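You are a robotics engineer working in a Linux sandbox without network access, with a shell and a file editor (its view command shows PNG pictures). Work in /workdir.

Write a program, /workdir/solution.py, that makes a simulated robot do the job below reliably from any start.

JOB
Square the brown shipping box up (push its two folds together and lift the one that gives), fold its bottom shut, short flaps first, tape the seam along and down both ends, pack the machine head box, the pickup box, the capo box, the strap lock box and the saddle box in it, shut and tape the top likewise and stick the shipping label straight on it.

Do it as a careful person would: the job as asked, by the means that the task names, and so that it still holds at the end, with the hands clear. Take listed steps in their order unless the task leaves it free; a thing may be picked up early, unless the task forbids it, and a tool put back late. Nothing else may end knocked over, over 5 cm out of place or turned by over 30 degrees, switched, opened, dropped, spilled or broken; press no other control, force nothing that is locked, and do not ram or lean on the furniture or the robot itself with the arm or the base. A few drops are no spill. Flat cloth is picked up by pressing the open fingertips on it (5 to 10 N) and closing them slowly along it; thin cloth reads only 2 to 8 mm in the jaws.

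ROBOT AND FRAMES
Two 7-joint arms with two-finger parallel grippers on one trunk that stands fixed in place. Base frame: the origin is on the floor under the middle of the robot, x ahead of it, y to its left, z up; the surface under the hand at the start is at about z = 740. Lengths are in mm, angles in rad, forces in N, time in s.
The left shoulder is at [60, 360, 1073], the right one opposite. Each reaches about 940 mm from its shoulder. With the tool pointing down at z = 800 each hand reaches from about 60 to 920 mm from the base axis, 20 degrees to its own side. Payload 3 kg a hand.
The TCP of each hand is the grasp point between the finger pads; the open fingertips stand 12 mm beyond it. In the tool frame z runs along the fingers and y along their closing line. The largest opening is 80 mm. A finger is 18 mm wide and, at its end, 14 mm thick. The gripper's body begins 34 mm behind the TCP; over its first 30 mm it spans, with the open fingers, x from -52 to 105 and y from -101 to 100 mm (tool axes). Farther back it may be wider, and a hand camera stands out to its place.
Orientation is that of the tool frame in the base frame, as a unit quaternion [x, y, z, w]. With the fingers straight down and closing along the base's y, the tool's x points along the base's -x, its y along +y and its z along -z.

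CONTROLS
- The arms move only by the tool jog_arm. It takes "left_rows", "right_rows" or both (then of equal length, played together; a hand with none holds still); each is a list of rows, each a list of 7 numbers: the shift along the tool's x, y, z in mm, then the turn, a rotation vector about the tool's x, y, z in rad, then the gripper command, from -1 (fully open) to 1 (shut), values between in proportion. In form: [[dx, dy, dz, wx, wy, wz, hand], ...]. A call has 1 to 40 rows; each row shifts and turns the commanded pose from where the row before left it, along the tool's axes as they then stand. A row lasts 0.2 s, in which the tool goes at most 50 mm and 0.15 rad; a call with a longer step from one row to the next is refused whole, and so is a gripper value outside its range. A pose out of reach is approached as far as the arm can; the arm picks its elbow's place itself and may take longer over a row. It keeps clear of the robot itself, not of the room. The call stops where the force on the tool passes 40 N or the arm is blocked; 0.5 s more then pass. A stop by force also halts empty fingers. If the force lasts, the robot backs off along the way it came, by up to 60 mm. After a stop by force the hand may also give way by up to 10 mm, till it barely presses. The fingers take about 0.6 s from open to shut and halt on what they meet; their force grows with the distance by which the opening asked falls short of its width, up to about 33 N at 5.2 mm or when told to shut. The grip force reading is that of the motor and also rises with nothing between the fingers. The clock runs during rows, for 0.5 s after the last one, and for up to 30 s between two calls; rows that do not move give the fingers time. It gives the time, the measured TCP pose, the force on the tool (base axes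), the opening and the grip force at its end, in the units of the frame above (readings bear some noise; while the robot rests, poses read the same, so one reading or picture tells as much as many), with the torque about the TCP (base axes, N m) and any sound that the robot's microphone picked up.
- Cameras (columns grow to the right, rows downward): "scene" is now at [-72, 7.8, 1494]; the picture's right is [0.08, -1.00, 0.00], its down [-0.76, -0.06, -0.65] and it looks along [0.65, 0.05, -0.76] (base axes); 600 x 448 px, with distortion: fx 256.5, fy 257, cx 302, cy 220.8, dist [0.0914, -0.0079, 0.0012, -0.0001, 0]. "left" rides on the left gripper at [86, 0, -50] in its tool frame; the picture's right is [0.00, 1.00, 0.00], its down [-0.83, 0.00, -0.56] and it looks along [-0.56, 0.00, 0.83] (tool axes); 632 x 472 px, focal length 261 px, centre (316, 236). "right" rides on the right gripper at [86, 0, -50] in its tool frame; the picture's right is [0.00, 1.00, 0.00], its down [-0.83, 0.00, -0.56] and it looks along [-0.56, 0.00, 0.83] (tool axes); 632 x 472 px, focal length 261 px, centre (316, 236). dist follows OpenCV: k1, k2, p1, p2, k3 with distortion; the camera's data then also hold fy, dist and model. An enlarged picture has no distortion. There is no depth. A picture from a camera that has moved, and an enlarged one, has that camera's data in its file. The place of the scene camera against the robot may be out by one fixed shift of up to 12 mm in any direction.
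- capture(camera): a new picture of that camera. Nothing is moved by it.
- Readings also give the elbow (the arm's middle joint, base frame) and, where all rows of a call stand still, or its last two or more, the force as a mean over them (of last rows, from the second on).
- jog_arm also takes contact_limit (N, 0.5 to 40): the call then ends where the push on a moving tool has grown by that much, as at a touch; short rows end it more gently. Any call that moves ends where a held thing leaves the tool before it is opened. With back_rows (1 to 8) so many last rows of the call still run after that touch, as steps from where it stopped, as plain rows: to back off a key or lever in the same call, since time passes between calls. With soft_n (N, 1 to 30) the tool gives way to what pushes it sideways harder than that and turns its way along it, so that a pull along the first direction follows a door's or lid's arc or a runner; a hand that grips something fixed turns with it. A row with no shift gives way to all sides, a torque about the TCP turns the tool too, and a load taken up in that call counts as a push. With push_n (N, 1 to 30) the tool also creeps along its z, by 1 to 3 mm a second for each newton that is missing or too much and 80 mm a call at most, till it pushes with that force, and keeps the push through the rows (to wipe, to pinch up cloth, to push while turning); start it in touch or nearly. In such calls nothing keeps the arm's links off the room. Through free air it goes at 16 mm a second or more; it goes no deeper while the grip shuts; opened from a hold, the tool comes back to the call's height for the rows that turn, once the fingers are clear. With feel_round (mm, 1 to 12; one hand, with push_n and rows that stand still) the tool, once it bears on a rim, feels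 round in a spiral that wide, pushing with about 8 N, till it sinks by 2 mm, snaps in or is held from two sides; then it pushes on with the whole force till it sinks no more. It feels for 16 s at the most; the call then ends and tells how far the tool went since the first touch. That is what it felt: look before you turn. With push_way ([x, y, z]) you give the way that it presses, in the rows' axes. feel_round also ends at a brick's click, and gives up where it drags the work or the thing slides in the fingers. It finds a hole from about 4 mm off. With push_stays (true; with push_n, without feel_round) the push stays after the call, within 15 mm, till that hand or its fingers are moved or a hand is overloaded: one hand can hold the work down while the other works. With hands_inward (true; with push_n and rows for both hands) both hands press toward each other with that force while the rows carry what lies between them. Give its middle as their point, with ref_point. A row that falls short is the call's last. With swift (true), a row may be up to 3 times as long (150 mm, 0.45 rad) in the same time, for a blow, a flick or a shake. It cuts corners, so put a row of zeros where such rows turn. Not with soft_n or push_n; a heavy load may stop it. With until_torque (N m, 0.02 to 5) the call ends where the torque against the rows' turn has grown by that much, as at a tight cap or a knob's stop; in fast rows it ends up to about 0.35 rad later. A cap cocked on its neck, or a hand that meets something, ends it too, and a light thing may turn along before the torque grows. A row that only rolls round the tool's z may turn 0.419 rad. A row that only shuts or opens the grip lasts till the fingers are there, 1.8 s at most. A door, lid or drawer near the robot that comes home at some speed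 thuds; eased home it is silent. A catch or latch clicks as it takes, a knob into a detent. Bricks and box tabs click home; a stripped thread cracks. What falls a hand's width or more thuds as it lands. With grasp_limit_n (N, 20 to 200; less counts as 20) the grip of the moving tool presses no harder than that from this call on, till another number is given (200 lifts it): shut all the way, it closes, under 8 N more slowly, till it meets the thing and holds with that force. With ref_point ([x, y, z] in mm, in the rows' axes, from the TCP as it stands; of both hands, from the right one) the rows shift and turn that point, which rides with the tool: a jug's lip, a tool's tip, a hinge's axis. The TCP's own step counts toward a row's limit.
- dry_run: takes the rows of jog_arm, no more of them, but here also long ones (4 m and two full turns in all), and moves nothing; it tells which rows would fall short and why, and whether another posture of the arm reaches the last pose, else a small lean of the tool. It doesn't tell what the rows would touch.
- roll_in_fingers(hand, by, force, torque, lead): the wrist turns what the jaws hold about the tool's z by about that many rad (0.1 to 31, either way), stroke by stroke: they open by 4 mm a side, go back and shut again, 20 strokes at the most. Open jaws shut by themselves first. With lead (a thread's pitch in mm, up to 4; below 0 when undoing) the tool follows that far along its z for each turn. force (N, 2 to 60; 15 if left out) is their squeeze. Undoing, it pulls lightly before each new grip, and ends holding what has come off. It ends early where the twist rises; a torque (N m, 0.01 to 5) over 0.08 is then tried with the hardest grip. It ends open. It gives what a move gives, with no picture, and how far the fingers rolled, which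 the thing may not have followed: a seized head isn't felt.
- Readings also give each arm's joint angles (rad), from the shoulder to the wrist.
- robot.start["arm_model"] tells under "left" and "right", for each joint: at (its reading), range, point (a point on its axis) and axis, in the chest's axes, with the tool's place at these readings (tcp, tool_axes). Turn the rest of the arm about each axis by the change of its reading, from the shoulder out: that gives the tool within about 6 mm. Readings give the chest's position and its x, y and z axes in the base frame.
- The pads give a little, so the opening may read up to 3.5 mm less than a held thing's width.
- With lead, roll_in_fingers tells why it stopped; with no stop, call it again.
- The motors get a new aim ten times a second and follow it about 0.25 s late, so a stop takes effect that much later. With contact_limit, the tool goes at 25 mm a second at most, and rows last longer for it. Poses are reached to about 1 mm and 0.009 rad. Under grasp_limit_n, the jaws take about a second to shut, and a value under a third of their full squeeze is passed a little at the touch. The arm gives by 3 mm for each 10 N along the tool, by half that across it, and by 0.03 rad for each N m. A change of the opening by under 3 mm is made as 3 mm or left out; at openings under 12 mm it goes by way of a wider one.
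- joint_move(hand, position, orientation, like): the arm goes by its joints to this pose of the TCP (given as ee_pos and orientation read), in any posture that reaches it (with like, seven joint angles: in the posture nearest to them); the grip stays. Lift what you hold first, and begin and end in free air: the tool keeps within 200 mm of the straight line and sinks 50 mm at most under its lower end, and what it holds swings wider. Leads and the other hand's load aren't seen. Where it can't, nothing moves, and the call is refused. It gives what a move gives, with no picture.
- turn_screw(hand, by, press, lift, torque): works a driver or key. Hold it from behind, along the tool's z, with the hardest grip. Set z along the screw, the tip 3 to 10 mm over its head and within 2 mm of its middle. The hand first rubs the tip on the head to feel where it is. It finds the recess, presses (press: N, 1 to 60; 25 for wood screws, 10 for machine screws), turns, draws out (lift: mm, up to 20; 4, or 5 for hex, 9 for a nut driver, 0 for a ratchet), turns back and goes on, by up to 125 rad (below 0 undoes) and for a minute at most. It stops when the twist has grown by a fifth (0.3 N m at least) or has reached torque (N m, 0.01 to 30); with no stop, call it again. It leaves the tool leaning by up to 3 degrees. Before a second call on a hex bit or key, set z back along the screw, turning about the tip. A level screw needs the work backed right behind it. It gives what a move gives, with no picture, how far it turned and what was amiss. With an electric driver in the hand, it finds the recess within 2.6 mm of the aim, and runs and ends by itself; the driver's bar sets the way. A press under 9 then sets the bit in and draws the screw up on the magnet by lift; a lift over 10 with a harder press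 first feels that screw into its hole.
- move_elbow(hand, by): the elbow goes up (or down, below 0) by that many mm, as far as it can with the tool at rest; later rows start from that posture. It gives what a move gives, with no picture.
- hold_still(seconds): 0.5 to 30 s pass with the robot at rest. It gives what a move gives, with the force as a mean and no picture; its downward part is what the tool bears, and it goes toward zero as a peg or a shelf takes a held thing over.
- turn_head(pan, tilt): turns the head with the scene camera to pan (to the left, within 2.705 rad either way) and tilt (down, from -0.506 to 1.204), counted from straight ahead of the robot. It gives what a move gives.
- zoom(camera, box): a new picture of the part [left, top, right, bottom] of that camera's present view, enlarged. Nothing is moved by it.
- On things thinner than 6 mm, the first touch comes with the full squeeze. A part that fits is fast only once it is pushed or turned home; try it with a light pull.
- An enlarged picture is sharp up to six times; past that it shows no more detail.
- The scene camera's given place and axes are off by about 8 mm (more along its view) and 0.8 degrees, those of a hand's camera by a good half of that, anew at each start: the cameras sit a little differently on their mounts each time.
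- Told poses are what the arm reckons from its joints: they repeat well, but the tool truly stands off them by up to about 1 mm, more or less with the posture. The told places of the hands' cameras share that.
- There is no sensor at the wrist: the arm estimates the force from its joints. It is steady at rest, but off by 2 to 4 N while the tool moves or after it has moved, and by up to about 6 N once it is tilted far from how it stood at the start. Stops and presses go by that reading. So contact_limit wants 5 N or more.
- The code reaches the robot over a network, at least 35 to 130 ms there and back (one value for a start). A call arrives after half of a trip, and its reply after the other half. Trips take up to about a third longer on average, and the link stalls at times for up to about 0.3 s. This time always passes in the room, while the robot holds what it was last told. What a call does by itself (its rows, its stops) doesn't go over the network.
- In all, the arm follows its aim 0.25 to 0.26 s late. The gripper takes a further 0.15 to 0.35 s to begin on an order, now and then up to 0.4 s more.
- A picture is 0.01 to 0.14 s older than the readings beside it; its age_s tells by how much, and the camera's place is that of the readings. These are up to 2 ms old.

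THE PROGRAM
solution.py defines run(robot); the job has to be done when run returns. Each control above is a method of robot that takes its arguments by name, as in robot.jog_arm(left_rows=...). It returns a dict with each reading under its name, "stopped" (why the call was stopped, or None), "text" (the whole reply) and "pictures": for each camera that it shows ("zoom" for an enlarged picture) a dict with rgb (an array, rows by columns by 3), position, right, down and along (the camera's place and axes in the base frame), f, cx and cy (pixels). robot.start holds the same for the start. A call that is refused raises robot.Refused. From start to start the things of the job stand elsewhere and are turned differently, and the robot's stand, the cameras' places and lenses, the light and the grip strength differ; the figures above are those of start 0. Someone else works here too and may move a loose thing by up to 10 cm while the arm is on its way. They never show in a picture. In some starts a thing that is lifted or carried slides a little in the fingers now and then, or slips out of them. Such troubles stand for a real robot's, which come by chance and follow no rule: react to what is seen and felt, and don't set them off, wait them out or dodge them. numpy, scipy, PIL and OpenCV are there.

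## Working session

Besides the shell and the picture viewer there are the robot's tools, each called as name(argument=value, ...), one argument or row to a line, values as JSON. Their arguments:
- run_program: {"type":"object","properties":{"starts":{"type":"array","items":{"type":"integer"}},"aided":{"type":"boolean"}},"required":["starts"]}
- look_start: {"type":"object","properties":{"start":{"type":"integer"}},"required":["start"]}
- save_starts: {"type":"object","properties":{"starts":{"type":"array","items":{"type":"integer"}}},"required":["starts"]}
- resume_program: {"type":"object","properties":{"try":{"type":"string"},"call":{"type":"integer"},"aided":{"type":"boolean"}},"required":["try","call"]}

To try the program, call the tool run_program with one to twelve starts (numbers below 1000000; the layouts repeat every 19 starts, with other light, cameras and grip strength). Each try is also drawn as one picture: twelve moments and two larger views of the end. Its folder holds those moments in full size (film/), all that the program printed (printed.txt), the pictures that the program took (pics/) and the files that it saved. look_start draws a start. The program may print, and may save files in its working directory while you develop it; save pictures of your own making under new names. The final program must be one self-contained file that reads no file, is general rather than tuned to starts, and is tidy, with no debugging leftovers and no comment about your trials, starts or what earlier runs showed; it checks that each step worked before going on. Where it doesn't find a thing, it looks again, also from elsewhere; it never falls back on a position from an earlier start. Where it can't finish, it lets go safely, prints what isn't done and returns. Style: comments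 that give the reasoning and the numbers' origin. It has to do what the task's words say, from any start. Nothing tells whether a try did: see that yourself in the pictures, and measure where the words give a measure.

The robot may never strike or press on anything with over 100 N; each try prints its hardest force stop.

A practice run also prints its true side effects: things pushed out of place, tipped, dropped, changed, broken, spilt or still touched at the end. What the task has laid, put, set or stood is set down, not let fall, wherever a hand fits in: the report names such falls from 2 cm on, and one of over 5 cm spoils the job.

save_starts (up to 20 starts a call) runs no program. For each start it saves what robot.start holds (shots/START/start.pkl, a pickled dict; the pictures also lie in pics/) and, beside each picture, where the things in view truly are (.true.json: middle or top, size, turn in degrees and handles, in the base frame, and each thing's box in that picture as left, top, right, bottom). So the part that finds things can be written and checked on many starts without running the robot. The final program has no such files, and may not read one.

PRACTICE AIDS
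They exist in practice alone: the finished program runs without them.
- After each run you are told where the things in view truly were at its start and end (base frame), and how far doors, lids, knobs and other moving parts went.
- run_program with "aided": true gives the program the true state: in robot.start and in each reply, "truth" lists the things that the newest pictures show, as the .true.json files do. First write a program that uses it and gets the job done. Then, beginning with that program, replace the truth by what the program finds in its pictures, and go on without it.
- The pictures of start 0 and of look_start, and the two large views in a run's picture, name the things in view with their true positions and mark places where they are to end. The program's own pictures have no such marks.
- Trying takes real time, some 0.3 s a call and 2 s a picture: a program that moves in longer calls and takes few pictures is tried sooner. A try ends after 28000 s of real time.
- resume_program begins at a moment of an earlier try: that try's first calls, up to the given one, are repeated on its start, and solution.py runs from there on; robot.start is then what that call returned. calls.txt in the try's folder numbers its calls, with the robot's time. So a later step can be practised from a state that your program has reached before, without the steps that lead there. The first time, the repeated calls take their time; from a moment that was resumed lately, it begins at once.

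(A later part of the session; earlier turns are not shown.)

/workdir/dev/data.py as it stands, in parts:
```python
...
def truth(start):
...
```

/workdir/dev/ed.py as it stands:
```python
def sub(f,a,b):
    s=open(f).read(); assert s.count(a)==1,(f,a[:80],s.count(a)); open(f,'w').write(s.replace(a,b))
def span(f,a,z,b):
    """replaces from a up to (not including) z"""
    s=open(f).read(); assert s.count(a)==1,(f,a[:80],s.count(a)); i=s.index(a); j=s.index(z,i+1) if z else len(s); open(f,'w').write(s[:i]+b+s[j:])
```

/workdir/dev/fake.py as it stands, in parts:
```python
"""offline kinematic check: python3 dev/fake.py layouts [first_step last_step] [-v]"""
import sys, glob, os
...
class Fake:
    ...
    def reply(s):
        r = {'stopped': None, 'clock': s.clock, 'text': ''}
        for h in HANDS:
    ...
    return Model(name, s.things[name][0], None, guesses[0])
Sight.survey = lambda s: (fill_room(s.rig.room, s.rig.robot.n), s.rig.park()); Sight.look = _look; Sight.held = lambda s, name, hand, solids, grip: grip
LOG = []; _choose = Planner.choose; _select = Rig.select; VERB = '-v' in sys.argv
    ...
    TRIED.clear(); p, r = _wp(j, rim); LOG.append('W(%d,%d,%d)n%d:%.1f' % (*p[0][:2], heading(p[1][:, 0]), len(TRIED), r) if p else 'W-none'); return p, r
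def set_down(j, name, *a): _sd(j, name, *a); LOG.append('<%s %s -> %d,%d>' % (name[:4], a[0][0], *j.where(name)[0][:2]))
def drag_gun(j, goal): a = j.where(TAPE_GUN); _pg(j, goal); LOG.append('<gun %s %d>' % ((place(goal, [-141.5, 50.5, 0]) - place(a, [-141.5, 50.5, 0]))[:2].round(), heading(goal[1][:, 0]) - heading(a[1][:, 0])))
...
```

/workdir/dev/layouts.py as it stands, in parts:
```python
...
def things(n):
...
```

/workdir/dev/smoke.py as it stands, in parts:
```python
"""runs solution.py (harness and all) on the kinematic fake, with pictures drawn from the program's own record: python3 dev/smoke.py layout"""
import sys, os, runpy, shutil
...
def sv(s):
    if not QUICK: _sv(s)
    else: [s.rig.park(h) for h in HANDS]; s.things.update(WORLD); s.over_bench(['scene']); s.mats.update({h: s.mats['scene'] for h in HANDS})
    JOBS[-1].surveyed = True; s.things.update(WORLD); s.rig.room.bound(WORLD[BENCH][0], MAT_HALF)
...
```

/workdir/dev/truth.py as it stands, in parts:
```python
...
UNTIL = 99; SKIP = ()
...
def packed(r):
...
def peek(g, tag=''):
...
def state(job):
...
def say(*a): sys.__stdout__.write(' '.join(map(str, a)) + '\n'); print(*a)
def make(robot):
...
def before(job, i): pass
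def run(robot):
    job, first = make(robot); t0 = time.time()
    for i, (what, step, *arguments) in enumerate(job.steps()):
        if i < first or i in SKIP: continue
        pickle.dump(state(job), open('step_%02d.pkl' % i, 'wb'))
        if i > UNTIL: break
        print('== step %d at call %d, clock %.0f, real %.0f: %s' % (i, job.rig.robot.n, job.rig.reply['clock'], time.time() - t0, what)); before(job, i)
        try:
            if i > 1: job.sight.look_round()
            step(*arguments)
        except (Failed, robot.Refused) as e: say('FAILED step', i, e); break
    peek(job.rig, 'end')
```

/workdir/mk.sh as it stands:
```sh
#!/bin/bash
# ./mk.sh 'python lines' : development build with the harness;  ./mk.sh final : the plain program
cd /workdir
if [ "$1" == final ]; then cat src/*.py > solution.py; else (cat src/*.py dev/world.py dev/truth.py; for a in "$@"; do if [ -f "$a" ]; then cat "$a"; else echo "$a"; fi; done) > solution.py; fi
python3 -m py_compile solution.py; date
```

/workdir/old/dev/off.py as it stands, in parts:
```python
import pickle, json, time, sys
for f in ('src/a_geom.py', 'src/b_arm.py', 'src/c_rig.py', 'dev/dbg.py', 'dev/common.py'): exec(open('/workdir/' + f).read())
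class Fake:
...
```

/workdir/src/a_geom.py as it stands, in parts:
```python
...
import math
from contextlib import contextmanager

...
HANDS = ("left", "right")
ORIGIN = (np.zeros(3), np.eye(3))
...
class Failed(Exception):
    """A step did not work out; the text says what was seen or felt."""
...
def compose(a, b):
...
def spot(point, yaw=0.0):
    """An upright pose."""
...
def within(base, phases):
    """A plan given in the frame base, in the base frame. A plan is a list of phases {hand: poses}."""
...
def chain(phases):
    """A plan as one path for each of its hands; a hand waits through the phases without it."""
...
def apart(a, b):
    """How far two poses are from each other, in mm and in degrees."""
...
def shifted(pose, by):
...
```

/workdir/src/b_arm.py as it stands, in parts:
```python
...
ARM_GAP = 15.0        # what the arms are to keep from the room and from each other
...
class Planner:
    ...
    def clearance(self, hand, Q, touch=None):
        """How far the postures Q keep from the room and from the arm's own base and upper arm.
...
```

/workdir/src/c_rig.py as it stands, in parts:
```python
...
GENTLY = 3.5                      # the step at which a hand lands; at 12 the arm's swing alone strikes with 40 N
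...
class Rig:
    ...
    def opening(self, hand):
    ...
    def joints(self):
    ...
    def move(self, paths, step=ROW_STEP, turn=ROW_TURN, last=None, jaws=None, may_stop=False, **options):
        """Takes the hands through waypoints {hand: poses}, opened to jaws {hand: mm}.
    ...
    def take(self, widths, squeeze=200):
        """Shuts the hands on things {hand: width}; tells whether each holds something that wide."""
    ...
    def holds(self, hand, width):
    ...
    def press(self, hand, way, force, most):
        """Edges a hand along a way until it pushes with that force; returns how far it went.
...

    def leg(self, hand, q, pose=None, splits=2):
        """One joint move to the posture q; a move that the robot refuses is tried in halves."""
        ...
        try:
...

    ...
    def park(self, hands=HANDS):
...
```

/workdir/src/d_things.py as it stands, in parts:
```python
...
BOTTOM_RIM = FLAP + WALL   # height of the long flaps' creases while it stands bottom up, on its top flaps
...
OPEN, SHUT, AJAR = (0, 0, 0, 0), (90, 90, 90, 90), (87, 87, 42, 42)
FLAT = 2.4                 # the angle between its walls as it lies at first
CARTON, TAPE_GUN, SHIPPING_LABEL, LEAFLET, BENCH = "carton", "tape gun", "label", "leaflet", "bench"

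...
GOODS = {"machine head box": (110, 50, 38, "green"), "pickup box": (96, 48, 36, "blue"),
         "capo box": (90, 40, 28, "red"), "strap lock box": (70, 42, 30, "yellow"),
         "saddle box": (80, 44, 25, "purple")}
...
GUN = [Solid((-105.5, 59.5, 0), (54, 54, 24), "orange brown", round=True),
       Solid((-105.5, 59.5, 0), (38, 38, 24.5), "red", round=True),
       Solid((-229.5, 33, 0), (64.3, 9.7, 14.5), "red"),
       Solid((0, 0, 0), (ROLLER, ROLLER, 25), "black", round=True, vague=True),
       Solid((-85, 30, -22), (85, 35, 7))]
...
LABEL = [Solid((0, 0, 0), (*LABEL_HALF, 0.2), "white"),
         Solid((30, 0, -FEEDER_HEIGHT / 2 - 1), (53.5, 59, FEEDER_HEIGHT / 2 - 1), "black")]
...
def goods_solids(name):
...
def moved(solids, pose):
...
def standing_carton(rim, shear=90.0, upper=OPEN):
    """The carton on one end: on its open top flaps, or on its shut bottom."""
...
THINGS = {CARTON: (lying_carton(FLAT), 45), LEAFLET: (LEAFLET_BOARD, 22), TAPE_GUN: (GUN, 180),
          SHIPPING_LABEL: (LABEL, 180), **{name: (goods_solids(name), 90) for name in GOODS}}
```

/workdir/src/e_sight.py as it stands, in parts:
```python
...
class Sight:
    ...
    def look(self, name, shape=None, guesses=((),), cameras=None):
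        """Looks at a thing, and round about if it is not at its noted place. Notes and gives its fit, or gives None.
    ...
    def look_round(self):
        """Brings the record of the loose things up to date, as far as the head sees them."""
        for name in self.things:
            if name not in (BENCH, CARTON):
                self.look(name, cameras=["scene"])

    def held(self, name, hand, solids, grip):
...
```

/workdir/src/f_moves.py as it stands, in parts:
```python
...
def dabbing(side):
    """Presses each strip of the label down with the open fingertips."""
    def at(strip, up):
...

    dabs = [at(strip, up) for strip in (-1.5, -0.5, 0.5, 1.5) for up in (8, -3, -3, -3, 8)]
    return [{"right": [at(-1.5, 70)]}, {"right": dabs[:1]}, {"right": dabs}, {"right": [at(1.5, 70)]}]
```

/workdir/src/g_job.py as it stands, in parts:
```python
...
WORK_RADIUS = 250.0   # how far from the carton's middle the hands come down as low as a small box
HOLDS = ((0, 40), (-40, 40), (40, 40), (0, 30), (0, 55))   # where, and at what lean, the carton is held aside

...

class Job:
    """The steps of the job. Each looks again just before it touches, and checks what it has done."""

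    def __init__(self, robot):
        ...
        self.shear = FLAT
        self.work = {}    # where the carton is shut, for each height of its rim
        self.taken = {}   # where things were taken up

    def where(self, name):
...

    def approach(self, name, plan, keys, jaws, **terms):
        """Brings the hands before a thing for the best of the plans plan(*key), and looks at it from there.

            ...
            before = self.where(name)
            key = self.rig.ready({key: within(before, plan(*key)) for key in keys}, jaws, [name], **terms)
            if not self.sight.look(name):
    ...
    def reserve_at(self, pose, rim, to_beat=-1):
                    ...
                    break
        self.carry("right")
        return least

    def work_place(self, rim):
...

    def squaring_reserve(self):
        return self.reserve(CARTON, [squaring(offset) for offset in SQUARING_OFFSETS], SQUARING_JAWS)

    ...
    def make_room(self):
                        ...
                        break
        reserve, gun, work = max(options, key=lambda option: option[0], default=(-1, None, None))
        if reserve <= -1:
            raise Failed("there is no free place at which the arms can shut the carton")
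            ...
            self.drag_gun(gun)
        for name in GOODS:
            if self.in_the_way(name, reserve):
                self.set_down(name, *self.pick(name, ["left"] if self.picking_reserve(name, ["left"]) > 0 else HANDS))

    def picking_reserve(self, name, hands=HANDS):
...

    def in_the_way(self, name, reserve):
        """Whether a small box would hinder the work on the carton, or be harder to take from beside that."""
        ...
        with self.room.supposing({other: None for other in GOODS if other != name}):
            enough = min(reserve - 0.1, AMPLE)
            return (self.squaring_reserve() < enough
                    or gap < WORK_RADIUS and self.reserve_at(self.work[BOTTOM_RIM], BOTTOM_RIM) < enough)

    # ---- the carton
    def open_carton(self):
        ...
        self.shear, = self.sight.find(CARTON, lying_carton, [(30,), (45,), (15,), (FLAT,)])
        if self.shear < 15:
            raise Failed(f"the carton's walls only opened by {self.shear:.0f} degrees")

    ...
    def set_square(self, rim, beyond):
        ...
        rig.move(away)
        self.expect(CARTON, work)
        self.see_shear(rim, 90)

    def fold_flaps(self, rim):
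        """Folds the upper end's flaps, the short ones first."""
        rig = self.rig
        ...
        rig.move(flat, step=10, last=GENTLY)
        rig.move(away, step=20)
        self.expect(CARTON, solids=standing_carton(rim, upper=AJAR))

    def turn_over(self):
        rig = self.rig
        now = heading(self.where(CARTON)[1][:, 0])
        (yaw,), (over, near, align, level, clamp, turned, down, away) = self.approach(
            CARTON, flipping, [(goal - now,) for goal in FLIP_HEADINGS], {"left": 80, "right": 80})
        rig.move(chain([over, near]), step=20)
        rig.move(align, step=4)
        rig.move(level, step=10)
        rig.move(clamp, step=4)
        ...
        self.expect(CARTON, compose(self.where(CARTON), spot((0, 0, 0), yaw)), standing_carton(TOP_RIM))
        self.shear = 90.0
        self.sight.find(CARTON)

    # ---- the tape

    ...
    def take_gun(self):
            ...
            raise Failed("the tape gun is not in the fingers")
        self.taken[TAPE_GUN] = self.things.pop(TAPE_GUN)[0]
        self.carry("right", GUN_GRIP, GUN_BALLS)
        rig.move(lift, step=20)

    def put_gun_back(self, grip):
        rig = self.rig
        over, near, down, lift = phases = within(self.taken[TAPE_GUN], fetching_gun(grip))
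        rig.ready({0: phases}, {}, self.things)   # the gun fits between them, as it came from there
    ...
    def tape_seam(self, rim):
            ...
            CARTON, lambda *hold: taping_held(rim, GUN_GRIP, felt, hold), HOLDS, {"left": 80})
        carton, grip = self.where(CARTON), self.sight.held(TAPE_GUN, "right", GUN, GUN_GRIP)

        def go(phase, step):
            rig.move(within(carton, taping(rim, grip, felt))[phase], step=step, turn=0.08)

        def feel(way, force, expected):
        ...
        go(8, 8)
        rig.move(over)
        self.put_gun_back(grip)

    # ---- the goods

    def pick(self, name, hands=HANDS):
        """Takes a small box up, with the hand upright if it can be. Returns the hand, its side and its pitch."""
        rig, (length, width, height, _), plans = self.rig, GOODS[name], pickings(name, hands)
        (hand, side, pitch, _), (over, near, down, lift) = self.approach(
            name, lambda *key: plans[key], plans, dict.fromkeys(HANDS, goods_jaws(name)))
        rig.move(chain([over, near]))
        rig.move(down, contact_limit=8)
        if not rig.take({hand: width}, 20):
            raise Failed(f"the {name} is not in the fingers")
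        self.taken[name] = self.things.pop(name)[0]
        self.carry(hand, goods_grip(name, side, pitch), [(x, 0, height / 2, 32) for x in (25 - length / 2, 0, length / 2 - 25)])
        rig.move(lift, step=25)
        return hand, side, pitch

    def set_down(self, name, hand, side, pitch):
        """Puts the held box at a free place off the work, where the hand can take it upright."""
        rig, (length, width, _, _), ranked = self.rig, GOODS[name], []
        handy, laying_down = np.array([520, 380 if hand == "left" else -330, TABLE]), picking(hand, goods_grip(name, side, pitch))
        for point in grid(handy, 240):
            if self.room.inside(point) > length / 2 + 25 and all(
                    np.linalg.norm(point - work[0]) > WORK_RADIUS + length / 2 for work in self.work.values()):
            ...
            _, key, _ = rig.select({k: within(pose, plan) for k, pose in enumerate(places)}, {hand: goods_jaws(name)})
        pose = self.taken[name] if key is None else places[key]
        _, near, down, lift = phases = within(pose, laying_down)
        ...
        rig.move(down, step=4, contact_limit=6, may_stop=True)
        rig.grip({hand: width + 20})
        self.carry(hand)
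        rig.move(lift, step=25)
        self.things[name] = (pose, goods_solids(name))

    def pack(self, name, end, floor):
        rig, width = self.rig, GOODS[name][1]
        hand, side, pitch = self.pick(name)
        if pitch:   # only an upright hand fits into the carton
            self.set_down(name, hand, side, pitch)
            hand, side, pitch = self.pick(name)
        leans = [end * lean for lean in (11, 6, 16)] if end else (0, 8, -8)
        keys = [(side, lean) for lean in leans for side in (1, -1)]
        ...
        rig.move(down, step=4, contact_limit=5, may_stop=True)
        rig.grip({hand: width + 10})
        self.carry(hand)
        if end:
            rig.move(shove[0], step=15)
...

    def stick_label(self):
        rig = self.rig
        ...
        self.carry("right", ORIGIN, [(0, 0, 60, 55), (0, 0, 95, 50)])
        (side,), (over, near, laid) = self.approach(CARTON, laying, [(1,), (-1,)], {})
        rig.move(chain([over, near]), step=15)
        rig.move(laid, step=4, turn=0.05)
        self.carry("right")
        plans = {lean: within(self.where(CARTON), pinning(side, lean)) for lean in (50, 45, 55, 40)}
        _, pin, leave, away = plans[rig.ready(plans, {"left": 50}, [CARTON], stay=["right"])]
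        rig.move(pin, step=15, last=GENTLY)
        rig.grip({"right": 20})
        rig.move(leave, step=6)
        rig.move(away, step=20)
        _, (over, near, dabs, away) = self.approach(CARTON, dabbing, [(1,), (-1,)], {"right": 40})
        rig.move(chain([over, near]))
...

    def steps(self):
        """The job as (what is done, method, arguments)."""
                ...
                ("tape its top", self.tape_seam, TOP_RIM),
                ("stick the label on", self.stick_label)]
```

```bash
cd /workdir; grep -E "NOTE|go\(|feel\(" runs/081_start52/trace.txt | cut -c1-150 | sed -n 1,48p
```

```text
   268 #177 go(1, 10)                          l F[ 1.3 -1.1 22. ] d[0.4 0.4 8. ] w78.7 | r F[ 0.5  1.3 -7.3] d[ 0.6 -0.8  0.2] w22.0
   269 #178 feel(-X, 4.5, 6 + WALL_GIVE)       l F[ 1.  -0.9 22. ] d[0.4 0.4 8. ] w78.7 | r F[ 0.1  0.4 -7.7] d[ 0.7 -0.3  0.2] w22.0
   270 #179 feel(-X, 4.5, 6 + WALL_GIVE)       l F[ 1.  -0.8 22.1] d[0.4 0.4 8. ] w78.7 | r F[ 1.1  0.2 -6.9] d[ 0.7 -0.5  0.6] w22.0
   271 #180 feel(-X, 4.5, 6 + WALL_GIVE)       l F[ 0.9 -0.8 22.2] d[0.4 0.4 8. ] w78.7 | r F[ 0.5  0.9 -7.1] d[ 0.1 -0.2  0.2] w22.0
   272 #181 feel(-X, 4.5, 6 + WALL_GIVE)       l F[ 0.9 -0.7 22.2] d[0.4 0.4 8. ] w78.7 | r F[ 1.2  0.9 -7.4] d[ 0.1 -0.1  0.6] w22.0
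   273 #182 feel(-X, 4.5, 6 + WALL_GIVE)       l F[ 1.  -0.7 22. ] d[0.4 0.4 8. ] w78.7 | r F[ 0.7  0.9 -6.6] d[ 0.2 -0.3  0.3] w22.0
   274 #183 feel(-X, 4.5, 6 + WALL_GIVE)       l F[ 0.9 -0.7 22.1] d[0.4 0.4 8. ] w78.7 | r F[ 1.3  0.1 -7. ] d[ 0.6 -1.   0.6] w22.0
   275 #184 feel(-X, 4.5, 6 + WALL_GIVE)       l F[ 0.9 -0.5 22.3] d[0.4 0.4 8. ] w78.7 | r F[ 2.  -0.5 -7.3] d[ 0.8 -1.   0.1] w22.0
   276 #185 feel(-X, 4.5, 6 + WALL_GIVE)       l F[ 0.9 -0.6 22.2] d[0.4 0.4 8. ] w78.7 | r F[ 2.5 -1.2 -6.6] d[ 1.6 -1.4  0.6] w22.0
   277 #186 feel(-X, 4.5, 6 + WALL_GIVE)       l F[ 0.7 -0.6 22.4] d[0.4 0.4 8. ] w78.7 | r F[ 3.5 -1.6 -6.6] d[ 1.9 -2.1  0. ] w22.0
   278 #187 feel(-X, 4.5, 6 + WALL_GIVE)       l F[ 0.7 -0.6 22.4] d[0.4 0.4 8. ] w78.7 | r F[ 4.2 -2.  -6.5] d[ 1.9 -1.9  0.8] w22.1
   NOTE #188 jog_arm ['heard: rip, rip']
   287 #189 go(2, 5)                           l F[ 1.  -0.4 22.1] d[0.4 0.5 8. ] w78.7 | r F[ 1.   0.2 -6.4] d[0.6 0.1 0.9] w22.0
   288 #190 feel(-Z, 10, 4 + TOP_GIVE)         l F[ 0.8 -0.7 22.2] d[0.4 0.5 8. ] w78.7 | r F[ 0.4  0.5 -5.8] d[0.5 0.3 0.6] w22.0
   289 #191 feel(-Z, 10, 4 + TOP_GIVE)         l F[ 0.8 -0.7 22.2] d[0.4 0.5 8. ] w78.7 | r F[ 0.6  0.7 -5.8] d[0.5 0.3 0.9] w22.0
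   290 #192 feel(-Z, 10, 4 + TOP_GIVE)         l F[ 0.9 -0.8 22.1] d[0.4 0.5 8. ] w78.8 | r F[ 0.   0.5 -3.2] d[0.5 0.3 1.1] w22.0
   NOTE #193 jog_arm ['heard: rip']
   291 #193 feel(-Z, 10, 4 + TOP_GIVE)         l F[ 1.  -0.8 22. ] d[0.4 0.4 8. ] w78.8 | r F[0.6 0.3 3.1] d[0.3 0.1 3.7] w22.0
   292 #194 feel(-Z, 10, 4 + TOP_GIVE)         l F[ 0.8 -0.6 22. ] d[0.3 0.4 8. ] w78.8 | r F[0.6 0.  8.1] d[ 0.2 -0.1  5.2] w22.0
   NOTE #195 jog_arm ['heard: rip, rip']
   294 #195 go(3, 6)                           l F[ 1.  -0.6 21.6] d[0.3 0.3 8. ] w78.8 | r F[1.6 1.  5.6] d[ 0.6 -0.5  5.4] w22.0
   NOTE #200 jog_arm ['heard: rip, rip, rip, rip']
   309 #200 go(4, 10)                          l F[-1.3 -1.2 18.4] d[1.  0.6 7.8] w80.0 | r F[-0.6  1.5  0.3] d[ 0.6 -0.7  3. ] w22.1
   NOTE #201 jog_arm ['heard: rip']
   316 #201 go(5, 5)                           l F[-0.3 -1.  17.9] d[1.2 0.7 7.9] w80.0 | r F[-3.3  4.1 -6.8] d[-0.8  1.1  1.5] w22.0
   NOTE #202 jog_arm ['heard: rip']
   318 #202 go(6, 5)                           l F[ 0.2 -1.6 17.4] d[1.1 0.2 7.8] w80.0 | r F[-4.   5.9 -5.5] d[-1.7  1.7  1.5] w22.4
   324 #203 go(7, 4)                           l F[-0.5 -1.1 18. ] d[1.1 0.2 7.8] w80.0 | r F[-0.8  1.1 -6.6] d[ 1.5 -0.2  1. ] w22.3
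   NOTE #204 jog_arm ['heard: snap']
   327 #205 go(8, 8)                           l F[-0.3 -1.6 18.1] d[1.1 0.2 7.8] w80.0 | r F[ 0.9  1.5 -6.6] d[ 1.5 -0.9  1.1] w22.3
   NOTE #378 jog_arm ["stopped in row 3 (left hand): the force on the tool changed by as much as was asked; the commanded pose now lies on the row's l
   NOTE #401 jog_arm ["stopped in row 3 (left hand): the force on the tool changed by as much as was asked; the commanded pose now lies on the row's l
   NOTE #440 jog_arm ["stopped in row 3 (left hand): the force on the tool changed by as much as was asked; the commanded pose now lies on the row's l
   790 #500 go(1, 10)                          l F[ 0.5  0.8 16. ] d[0.4 0.8 5.8] w78.2 | r F[-0.1  1.4 -8.5] d[ 0.1 -0.3 -0.4] w22.0
   792 #501 feel(-X, 4.5, 6 + WALL_GIVE)       l F[ 1.8  0.7 15.6] d[0.4 0.8 5.8] w78.2 | r F[-0.4  1.5 -7.6] d[ 0.5 -0.5  0. ] w22.0
   NOTE #502 jog_arm ['heard: rip']
   792 #502 feel(-X, 4.5, 6 + WALL_GIVE)       l F[ 1.8  0.6 15.6] d[0.4 0.8 5.8] w78.2 | r F[ 0.2  1.  -7.6] d[ 0.7 -0.9  0.2] w22.0
   793 #503 feel(-X, 4.5, 6 + WALL_GIVE)       l F[ 1.5  0.8 15.7] d[0.4 0.8 5.8] w78.2 | r F[ 1.4  0.3 -7.4] d[ 0.9 -0.9 -0.2] w22.0
   794 #504 feel(-X, 4.5, 6 + WALL_GIVE)       l F[ 1.5  0.8 15.6] d[0.4 0.8 5.8] w78.2 | r F[ 2.1 -0.9 -7.6] d[ 0.6 -1.7  0. ] w22.0
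   795 #505 feel(-X, 4.5, 6 + WALL_GIVE)       l F[ 1.7  0.8 15.6] d[0.4 0.8 5.8] w78.2 | r F[ 2.5 -1.8 -7.4] d[ 1.5 -2.   0.1] w22.0
   NOTE #506 jog_arm ['heard: snap, rip, rip']
   805 #507 go(2, 5)                           l F[ 1.4  0.5 15.5] d[0.4 0.8 5.8] w78.3 | r F[-0.4  1.6 -6.5] d[ 0.3  0.3 -0.7] w22.0
   806 #508 feel(-Z, 10, 4 + TOP_GIVE)         l F[ 1.7  0.8 15.7] d[0.4 0.8 5.8] w78.3 | r F[ 0.5  1.4 -6.2] d[-0.6  0.1 -0.2] w22.0
   807 #509 feel(-Z, 10, 4 + TOP_GIVE)         l F[ 1.8  0.7 15.5] d[0.4 0.7 5.8] w78.3 | r F[ 0.5  0.7 -6.1] d[-0.5  0.3 -0.2] w22.0
   808 #510 feel(-Z, 10, 4 + TOP_GIVE)         l F[ 2.1  0.9 15.3] d[0.4 0.7 5.8] w78.3 | r F[ 0.5  0.6 -6.3] d[-0.3 -0.1 -0.4] w22.0
   NOTE #511 jog_arm ['heard: rip']
   809 #511 feel(-Z, 10, 4 + TOP_GIVE)         l F[ 2.1  0.7 14.8] d[0.4 0.7 5.6] w78.3 | r F[1.1 0.6 1.3] d[-0.5 -0.5  1.9] w22.0
   810 #512 feel(-Z, 10, 4 + TOP_GIVE)         l F[ 2.2  0.7 14.7] d[0.4 0.7 5.6] w78.3 | r F[1.5 0.5 4.9] d[-0.7 -0.5  3.4] w22.0
```

```bash
cd /workdir; PYTHONPATH=dev python3 - <<'E'
from ed import *
J='src/g_job.py'
sub('src/a_geom.py', 'from contextlib import contextmanager', 'from contextlib import contextmanager, suppress')
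sub(J, '''        self.work = {}    # where the carton is shut, for each height of its rim
        self.taken = {}   # where things were taken up
''', '''        self.work = {}     # where the carton is yet to be shut, for each height of its rim
        self.spare = 0.0   # what the arms have to spare there
        self.held = None   # the thing in a hand
''')
sub(J, '''class Job:
''', '''# A thing in a hand: the tool's pose in the thing's frame, and where the thing lay. A small box's
# grip is also told by its side and pitch.
Held = namedtuple("Held", "name hand grip home side pitch", defaults=(1, 0))


class Job:
''')
sub('src/a_geom.py', 'from contextlib', 'from collections import namedtuple\nfrom contextlib')
sub(J, '''    def approach(self, name, plan, keys, jaws, **terms):''', '''    def hold(self, name, hand, grip, balls, *how):
        self.held = Held(name, hand, grip, self.things.pop(name)[0], *how)
        self.carry(hand, grip, balls)

    def release(self, pose=None):
        """Notes that the hand no longer holds its thing, and where that lies unless it is packed."""
        self.carry(self.held.hand)
        if pose:
            self.things[self.held.name] = (pose, THINGS[self.held.name][0])
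        self.held = None

    def approach(self, name, plan, keys, jaws):''')
sub(J, ''', jaws, [name], **terms)''', ''', jaws, [name])''')
sub(J, '''    def squaring_reserve(self):
        return self.reserve(''', '''    def squaring_reserve(self):
        return 9 if self.shear > OPENED else self.reserve(''')
sub(J, '''        reserve, gun, work = max(options, key=lambda option: option[0], default=(-1, None, None))
        if reserve <= -1:''', '''        self.spare, gun, work = max(options, key=lambda option: option[0], default=(-1, None, None))
        if self.spare <= -1:''')
sub(J, '''        for name in GOODS:
            if self.in_the_way(name, reserve):
                self.set_down(name, *self.pick(name, ["left"] if self.picking_reserve(name, ["left"]) > 0 else HANDS))
''', '''        self.clear_goods()

    def clear_goods(self):
        for name in GOODS:
            if name in self.things and self.in_the_way(name):
                self.pick(name, ["left"] if self.picking_reserve(name, ["left"]) > 0 else HANDS)
                self.set_down()
''')
sub(J, 'def in_the_way(self, name, reserve):', 'def in_the_way(self, name):')
sub(J, '''            enough = min(reserve - 0.1, AMPLE)
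            return (self.squaring_reserve() < enough
                    or gap < WORK_RADIUS and self.reserve_at(self.work[BOTTOM_RIM], BOTTOM_RIM) < enough)
''', '''            enough = min(self.spare - 0.1, AMPLE)
            return self.squaring_reserve() < enough or (gap < WORK_RADIUS and BOTTOM_RIM in self.work
                                                        and self.reserve_at(self.work[BOTTOM_RIM], BOTTOM_RIM) < enough)
''')
sub(J, '''        if self.shear < 15:
            raise''', '''        if self.shear <= OPENED:
            raise''')
sub(J, '''HOLDS = (''', '''OPENED = 15.0         # the angle between the walls at which a finger fits under the upper flap
HOLDS = (''')
sub(J, '''        self.expect(CARTON, work)
        self.see_shear(rim, 90)
''', '''        self.expect(CARTON, work)
        self.see_shear(rim, 90)
        if abs(self.shear - 90) > 5:
            raise Failed(f"the carton's walls rest at {self.shear:.0f} degrees")
''')
sub(J, '''        rig.move(away, step=20)
        self.expect(CARTON, solids=standing_carton(rim, upper=AJAR))

''', '''        rig.move(away, step=20)
        if self.see_long_flaps(rim, AJAR) < 20:
            raise Failed("a long flap has not stayed bent")

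    def see_long_flaps(self, rim, expected):
        """The lesser angle of the upper long flaps."""
        self.expect(CARTON, solids=standing_carton(rim, upper=expected))
        guesses = [expected[2:], *((angle, angle) for angle in (60, 25, 0))]
        return min(self.sight.find(CARTON, lambda *angles: standing_carton(rim, upper=(*expected[:2], *angles)), guesses))

''')
sub(J, '''        self.shear = 90.0
        self.sight.find(CARTON)
''', '''        self.shear = 90.0
        self.sight.find(CARTON)
        del self.work[BOTTOM_RIM]
''')
# gun
sub(J, '''        self.taken[TAPE_GUN] = self.things.pop(TAPE_GUN)[0]
        self.carry("right", GUN_GRIP, GUN_BALLS)
''', '''        self.hold(TAPE_GUN, "right", GUN_GRIP, GUN_BALLS)
''')
sub(J, '''    def put_gun_back(self, grip):
        rig = self.rig
        over, near, down, lift = phases = within(self.taken[TAPE_GUN], fetching_gun(grip))''', '''    def put_gun_back(self):
        rig = self.rig
        over, near, down, lift = phases = within(self.held.home, fetching_gun(self.held.grip))''')
sub(J, '''        self.carry("right")
        self.things[TAPE_GUN] = (self.taken[TAPE_GUN], GUN)
''', '''        self.release(self.held.home)
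''')
sub(J, '''        def go(phase, step):
            rig.move(within(carton, taping(rim, grip, felt))[phase], step=step, turn=0.08)
''', '''        self.held = self.held._replace(grip=grip)

        def go(phase, step):
            """Tells whether tape came off the roll, as it does when its end sticks."""
            rig.heard = ""
            rig.move(within(carton, taping(rim, grip, felt))[phase], step=step, turn=0.08)
            return "rip" in rig.heard
''')
sub(J, '''self.sight.held(TAPE_GUN, "right", GUN, GUN_GRIP)

''', '''self.sight.held(TAPE_GUN, "right", GUN, GUN_GRIP)
''')
sub(J, '''        go(2, 5)
''', '''        laid = {"near end": go(2, 5)}
''')
sub(J, '''        go(4, 10)
        go(5, 5)
        go(6, 5)
        rig.heard = ""
        go(7, 4)
''', '''        laid["seam"] = go(4, 10)
        laid["far end"] = go(5, 5) | go(6, 5)
        go(7, 4)
''')
sub(J, '''        rig.move(over)
        self.put_gun_back(grip)
''', '''        rig.move(over)
        self.put_gun_back()
        if not all(laid.values()):
            raise Failed(f"no tape came off along the {min(laid, key=laid.get)}")
        if self.see_long_flaps(rim, SHUT) < 80:
            raise Failed("the tape does not hold the flaps down")
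''')
span(J, '''    def pick(self, name, hands=HANDS):''', '''        handy, laying_down''', '''    def pick(self, name, hands=HANDS):
        """Takes a small box up. Tells whether the hand holds it upright and in line, as it does if it can."""
        rig, (length, width, height, _), plans = self.rig, GOODS[name], pickings(name, hands)
        (hand, side, pitch, yaw), (over, near, down, lift) = self.approach(
            name, lambda *key: plans[key], plans, dict.fromkeys(HANDS, goods_jaws(name)))
        rig.move(chain([over, near]))
        rig.move(down, contact_limit=8)
        in_line = rig.take({hand: width}, 20)
        if not in_line and not rig.holds(hand, width + 8):   # so much more it reads when askew
            raise Failed(f"the {name} is not in the fingers")
        balls = [(x, 0, height / 2, 32) for x in (25 - length / 2, 0, length / 2 - 25)]
        self.hold(name, hand, goods_grip(name, side, pitch), balls, side, pitch)
        rig.move(lift, step=25)
        return in_line and pitch == yaw == 0

    def set_down(self):
        """Puts the held box at a free place off the work, where the hand can take it upright."""
        name, hand, grip, home, side, _ = self.held
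        rig, (length, width, _, _), ranked = self.rig, GOODS[name], []
''')
sub(J, '''picking(hand, goods_grip(name, side, pitch))
        for point''', '''picking(hand, grip)
        for point''')
sub(J, '''pose = self.taken[name] if key''', '''pose = home if key''')
sub(J, '''        rig.grip({hand: width + 20})
        self.carry(hand)
        rig.move(lift, step=25)
        self.things[name] = (pose, goods_solids(name))
''', '''        rig.grip({hand: width + 24})
        self.release(pose)
        rig.move(lift, step=25)
''')
sub(J, '''        hand, side, pitch = self.pick(name)
        if pitch:   # only an upright hand fits into the carton
            self.set_down(name, hand, side, pitch)
            hand, side, pitch = self.pick(name)
''', '''        if not self.pick(name):   # only an upright hand fits into the carton
            self.set_down()
            if not self.pick(name):
                raise Failed(f"the {name} cannot be taken squarely")
        hand = self.held.hand
''')
sub(J, '''        rig.grip({hand: width + 10})
        self.carry(hand)
''', '''        if not rig.holds(hand, width):
            raise Failed(f"the {name} has left the fingers")
        rig.grip({hand: width + 10})
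        self.release()
''')
span(J, '''    def stick_label(self):''', '''        (side,), (over, near, laid)''', '''    def peel_label(self):
        rig = self.rig
        _, (over, under, pinch, peel) = self.approach(SHIPPING_LABEL, peeling, [(1,), (-1,)], {"right": 40})
        rig.move(chain([over, under]), step=20)
        rig.move(pinch, step=4, jaws={"right": 20})
        rig.grip({"right": 12})
        rig.grip({"right": 0})
        rig.move(peel, step=5)
        self.things[FEEDER] = (self.where(SHIPPING_LABEL), LABEL[1:])
        self.hold(SHIPPING_LABEL, "right", ORIGIN, [(0, 0, 60, 55), (0, 0, 95, 50)])

    def lay_label(self):
        rig = self.rig
        if not self.held:
            self.peel_label()
''')
sub(J, '''        rig.move(laid, step=4, turn=0.05)
        self.carry("right")
''', '''        rig.move(laid, step=4, turn=0.05)
        self.release()
''')
span(J, '''        _, (over, near, dabs, away) = ''', '''    def steps(self):''', '''
    def press_label(self):
        rig = self.rig
        _, (_, *dabs, away) = self.approach(CARTON, dabbing, [(1,), (-1,)], {"right": 40})
        for above, down in zip(dabs[::2], dabs[1::2]):
            rig.move(above)
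            rig.move(down, step=GENTLY)
            rig.press("right", -Z, 8, 14)
            rig.move(above)
        rig.move(away)
        self.things[SHIPPING_LABEL] = (compose(self.where(CARTON), spot(LABEL_PLACE + 0.5 * Z)), LABEL[:1])
        rig.park()
        if not self.sight.look(SHIPPING_LABEL):
            raise Failed("the label is not to be seen on the carton")
        askew = apart(self.where(SHIPPING_LABEL), self.where(CARTON))[1]
        if askew > 5:
            print(f"The label sits askew by {askew:.0f} degrees.")

    # ---- the whole

''')
sub(J, '''                ("stick the label on", self.stick_label)]
''', '''                ("lay the label on it", self.lay_label),
                ("press the label down", self.press_label)]

    def review(self, failed):
        """Someone else works here too: if things have been moved, or a step has failed, the way is cleared again."""
        if self.work and (self.sight.look_round() or failed):
            (self.clear_goods if self.shear > OPENED else self.make_room)()

    def let_go(self):
        """Gets the hands off the work after a step has gone wrong, and puts down what they hold."""
        rig = self.rig
        for hand in ("right", "left"):
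            rig.back_off(hand, holding=bool(self.held) and hand == self.held.hand)
        if self.held and self.held.name != SHIPPING_LABEL:
            if rig.opening(self.held.hand) < 10:   # it has slipped out; it is sought when it is next wanted
                self.release(self.held.home)
            else:
                (self.put_gun_back if self.held.name == TAPE_GUN else self.set_down)()
        rig.park()

    def do(self, what, step, *arguments):
        """Tries a step up to three times; tells whether it is done."""
        troubles = (Failed, self.rig.robot.Refused)
        for tried in range(3):
            try:
                self.review(failed=tried > 0)
                step(*arguments)
                return True
            except troubles as trouble:
                print(f"Could not {what}: {trouble}.")
                with suppress(*troubles):
                    self.let_go()
        return False
''')
sub('src/d_things.py', '''CARTON, TAPE_GUN, SHIPPING_LABEL, LEAFLET, BENCH = "carton", "tape gun", "label", "leaflet", "bench"''',
 '''CARTON, TAPE_GUN, SHIPPING_LABEL, FEEDER, LEAFLET, BENCH = "carton", "tape gun", "label", "feeder", "leaflet", "bench"''')
sub('src/f_moves.py', '''    dabs = [at(strip, up) for strip in (-1.5, -0.5, 0.5, 1.5) for up in (8, -3, -3, -3, 8)]
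    return [{"right": [at(-1.5, 70)]}, {"right": dabs[:1]}, {"right": dabs}, {"right": [at(1.5, 70)]}]
''', '''    dabs = [at(strip, up) for strip in (-1.5, -0.5, 0.5, 1.5) for up in (12, 4)]
    return [{"right": [pose]} for pose in (at(-1.5, 70), *dabs, at(1.5, 70))]
''')
sub('src/f_moves.py', '"""Presses each strip of the label down with the open fingertips."""', '"""Brings the open fingertips above each strip of the label, and then just short of it."""')
sub('src/e_sight.py', '''        """Brings the record of the loose things up to date, as far as the head sees them."""
        for name in self.things:
            if name not in (BENCH, CARTON):
                self.look(name, cameras=["scene"])
''', '''        """Brings the record of the loose things up to date, as far as the head sees them; tells whether one has been moved."""
        before = {name: pose for name, (pose, _) in self.things.items() if name in THINGS and name != CARTON}
        for name in before:
            self.look(name, cameras=["scene"])
        return any(apart(pose, self.things[name][0])[0] > 20 for name, pose in before.items())
''')
sub('src/c_rig.py', '''    def leg(self, hand''', '''    def back_off(self, hand, holding):
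        """Gets a hand clear of whatever it is at: an empty one opens and draws back, then it rises."""
        for stroke in range(6):
            if self.planner.clearance(hand, self.joints()[hand][None])[0] > ARM_GAP:
                break
            first = stroke == 0 and not holding
            with suppress(Failed):
                if first:
                    self.grip({hand: min(80, self.opening(hand) + 20)})
                way = -self.aim[hand][1][:, 2] if first else Z
                self.move({hand: [shifted(self.aim[hand], 45 * way)]}, step=15, may_stop=True)

    def leg(self, hand''')
open('src/h_run.py','w').write('''

def run(robot):
    job = Job(robot)
    steps = job.steps()
    while steps and job.do(*steps[0]):
        del steps[0]
    if steps:
        print("Not done:", ", ".join(what for what, *_ in steps) + ".")
''')
# harness
span('dev/truth.py', '''def run(robot):''', '''    peek(job.rig, 'end')''', '''_print = print
def run(robot):
    global print
    job, first = make(robot); t0 = time.time()
    def print(*a):
        _print(*a)
        if isinstance(a[0], str) and a[0].startswith(('Could not', 'The label')): sys.__stdout__.write('#%d %s\\n' % (job.rig.robot.n, a[0][:200]))
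    for i, step in enumerate(job.steps()):
        if i < first or i in SKIP: continue
        pickle.dump(state(job), open('step_%02d.pkl' % i, 'wb'))
        if i > UNTIL: break
        print('== step %d at call %d, clock %.0f, real %.0f: %s' % (i, job.rig.robot.n, job.rig.reply['clock'], time.time() - t0, step[0])); before(job, i)
        if not job.do(*step): say('FAILED step', i); break
''')
sub('dev/smoke.py', "[s.rig.park(h) for h in HANDS]", "s.rig.park()")
sub('dev/fake.py', "def set_down(j, name, *a): _sd(j, name, *a); LOG.append('<%s %s -> %d,%d>' % (name[:4], a[0][0], *j.where(name)[0][:2]))",
 "def set_down(j): name, hand = j.held[:2]; _sd(j); LOG.append('<%s %s -> %d,%d>' % (name[:4], hand[0], *j.where(name)[0][:2]))")
sub('dev/fake.py', "r = {'stopped': None,", "r = {'heard': 'rip snap', 'stopped': None,")
E
cat dev/smoke.py | cut -c1-260; grep -n "least_squares" src/*.py
```

```text
"""runs solution.py (harness and all) on the kinematic fake, with pictures drawn from the program's own record: python3 dev/smoke.py layout"""
import sys, os, runpy, shutil
n = int(sys.argv[1]); os.environ['OMP_NUM_THREADS'] = os.environ['OPENBLAS_NUM_THREADS'] = '1'
d = '/tmp/smoke_start%d' % n; shutil.rmtree(d, ignore_errors=True); os.makedirs(d); shutil.copy('/workdir/solution.py', d); os.chdir(d)
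G = runpy.run_path('solution.py')['run'].__globals__
if 'fill_room' not in G: exec(open('/workdir/dev/world.py').read(), G)
src = open('/workdir/dev/fake.py').read(); exec(src[src.index('class Fake'):src.index('def _look')], G)
G['QUICK'] = 'full' not in sys.argv
exec('''
RGB = dict(mat=(100, 120, 150), brown=(165, 130, 95), orange=(200, 130, 60), yellow=(200, 160, 60), red=(190, 55, 62), green=(55, 100, 72), blue=(40, 75, 125), purple=(100, 75, 140), white=(225, 225, 225), black=(48, 50, 60), grey=(90, 90, 90))
def zoom(s, camera, box=None):
    lens = s.start['pictures'][camera]; H, W = lens['rgb'].shape[:2]; box = box or [0, 0, W, H]; k = W / (box[2] - box[0]); job = JOBS[-1]
    pose = camera_pose(lens) if camera == 'scene' else compose(job.rig.pose(camera), job.sight.mounts[camera])
    f, cx, cy = lens['f'] * k, (lens['cx'] - box[0]) * k, (lens['cy'] - box[1]) * k
    u, v = np.meshgrid(np.arange(W) + 0.5, np.arange(H) + 0.5); rays = np.stack([(u - cx) / f, (v - cy) / f, np.ones_like(u)], -1) @ pose[1].T
    im = np.full((H, W, 3), 110, np.uint8); depth = np.full((H, W), 1e9)
    for name, (p, solids) in (WORLD if not hasattr(job, 'surveyed') else job.things).items():
        for solid in moved(solids, p):
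            if not solid.colour: continue
            c = local(pose, solid.corners); px = c[:, :2] / np.maximum(c[:, 2:], 1) * f + [cx, cy]
            a, b = (np.clip(px.min(0) - 1, 0, [W, H]).astype(int), np.clip(px.max(0) + 2, 0, [W, H]).astype(int)); win = np.s_[a[1]:b[1], a[0]:b[0]]
            if not depth[win].size: continue
            t = solid.hits(pose[0], rays[win].reshape(-1, 3)).reshape(depth[win].shape); near = t < depth[win]; depth[win][near] = t[near]; im[win][near] = RGB[solid.colour.split()[0]]
    return dict(s.reply(), pictures={'zoom': dict(rgb=im, position=pose[0], right=pose[1][:, 0], down=pose[1][:, 1], along=pose[1][:, 2], f=f, cx=cx, cy=cy)})
Fake.zoom = Fake.capture = zoom; JOBS = []; _init = Job.__init__; _sv = Sight.survey
def init(j, robot): JOBS.append(j); _init(j, robot)
def sv(s):
    if not QUICK: _sv(s)
    else: s.rig.park(); s.things.update(WORLD); s.over_bench(['scene']); s.mats.update({h: s.mats['scene'] for h in HANDS})
    JOBS[-1].surveyed = True; s.things.update(WORLD); s.rig.room.bound(WORLD[BENCH][0], MAT_HALF)
    for e in s.errors.values(): e.values[:] = 0
Job.__init__ = init; Sight.survey = sv; r = Room(); fill_room(r, %d); WORLD = r.things; FAKE = Fake(%d)
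Rig.take = lambda g, widths, squeeze=200: (FAKE.inhand.update(widths), g.grip({h: 0 for h in widths}), True)[2]
def _press(g, hand, way, force, most): g.move({hand: [shifted(g.aim[hand], (most - 10) * way)]}); return most - 10
Rig.press = _press
_lk = Sight.look
def lk(s, name, shape=None, guesses=((),), **k):
    if shape: s.things[name] = (s.things[name][0], shape(*guesses[0]))
    return _lk(s, name, shape, guesses, **k)
Sight.look = lk
run(FAKE)
''' % (n, n), G)
sys.__stdout__.write('smoke ended\n')
src/a_geom.py:12:from scipy.optimize import least_squares
```

```bash
cd /workdir; PYTHONPATH=dev python3 - <<'E'
from ed import *
J='src/g_job.py'
sub('src/a_geom.py', 'from scipy.optimize import least_squares\n', '')
sub(J, '''        rig.move(laid, step=4, turn=0.05)
        self.release()
''', '''        rig.move(laid, step=4, turn=0.05)
        self.carry("right")
''')
sub(J, '''        rig.grip({"right": 20})
        rig.move(leave, step=6)
''', '''        rig.grip({"right": 20})
        self.release()
        rig.move(leave, step=6)
''')
E
./mk.sh 'SAVE=False'; (python3 dev/fake.py 1,11,16,10,2 > /tmp/f1.txt 2>&1 &); time python3 dev/smoke.py 6 full; grep -E "^== |Could|FAILED" /tmp/smoke_start6/trace.txt | cut -c1-150 | tail -8; cut -c1-400 /tmp/f1.txt
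```

```text
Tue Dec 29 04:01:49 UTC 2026
survey benc 751 42 0.0 (0.85) cart [ 0.1 -0. ] 0.0 (1.00) leaf 872 130 -90.0 (0.99) tape [ 0.  -0.1] -0.0 (1.00) labe [ 0.1 -0.2] 0.0 (0.97) mach [0.1 0.1] -0.0 (0.99) pick [0. 0.] 0.0 (0.99) capo [0.1 0. ] -0.1 (0.99) stra [0.1 0.1] -0.0 (0.99) sadd [0.1 0.1] 0.0 (0.98)
smoke ended
== step 10 at call 327, clock 396, real 133: pack the pickup box
== step 11 at call 361, clock 432, real 140: pack the capo box
== step 12 at call 385, clock 457, real 146: pack the strap lock box
== step 13 at call 409, clock 488, real 152: pack the saddle box
== step 14 at call 432, clock 511, real 156: fold its top shut
== step 15 at call 465, clock 570, real 163: tape its top
== step 16 at call 524, clock 677, real 175: lay the label on it
== step 17 at call 556, clock 729, real 181: press the label down
L1 [1 W(491,69,-43)n7:-0.0 W(515,45,-46)n1:0.4 W(491,69,-43)n5:0.2 W(515,45,-46)n1:0.4 <gun [ -3. -38.] 0> 1.5#2 <mach l -> 660,420>] [6 0.2#1 0.2#0] [7 0.2#2] [9 0.4#4] [10 0.4#6 <pick r -> 500,-410> 1.5#2] [11 1.1#72 1.5#8 <capo l -> 660,420> -0.2#5] clock 810 cpu 167 [('make_room>work_place>reserve_at', 60), ('make_room>clear_goods>in_the_way>reserve_at', 18)]
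real	3m6.995s
user	2m44.923s
sys	0m0.656s
```

```bash
cd /workdir; df -h . | tail -1; du -sh runs runs/081_start52; ./mk.sh 'SAVE=True'
```

```text
/dev/vda        252G  2.6G   79G   4% /
1.1G	runs
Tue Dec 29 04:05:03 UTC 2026
```

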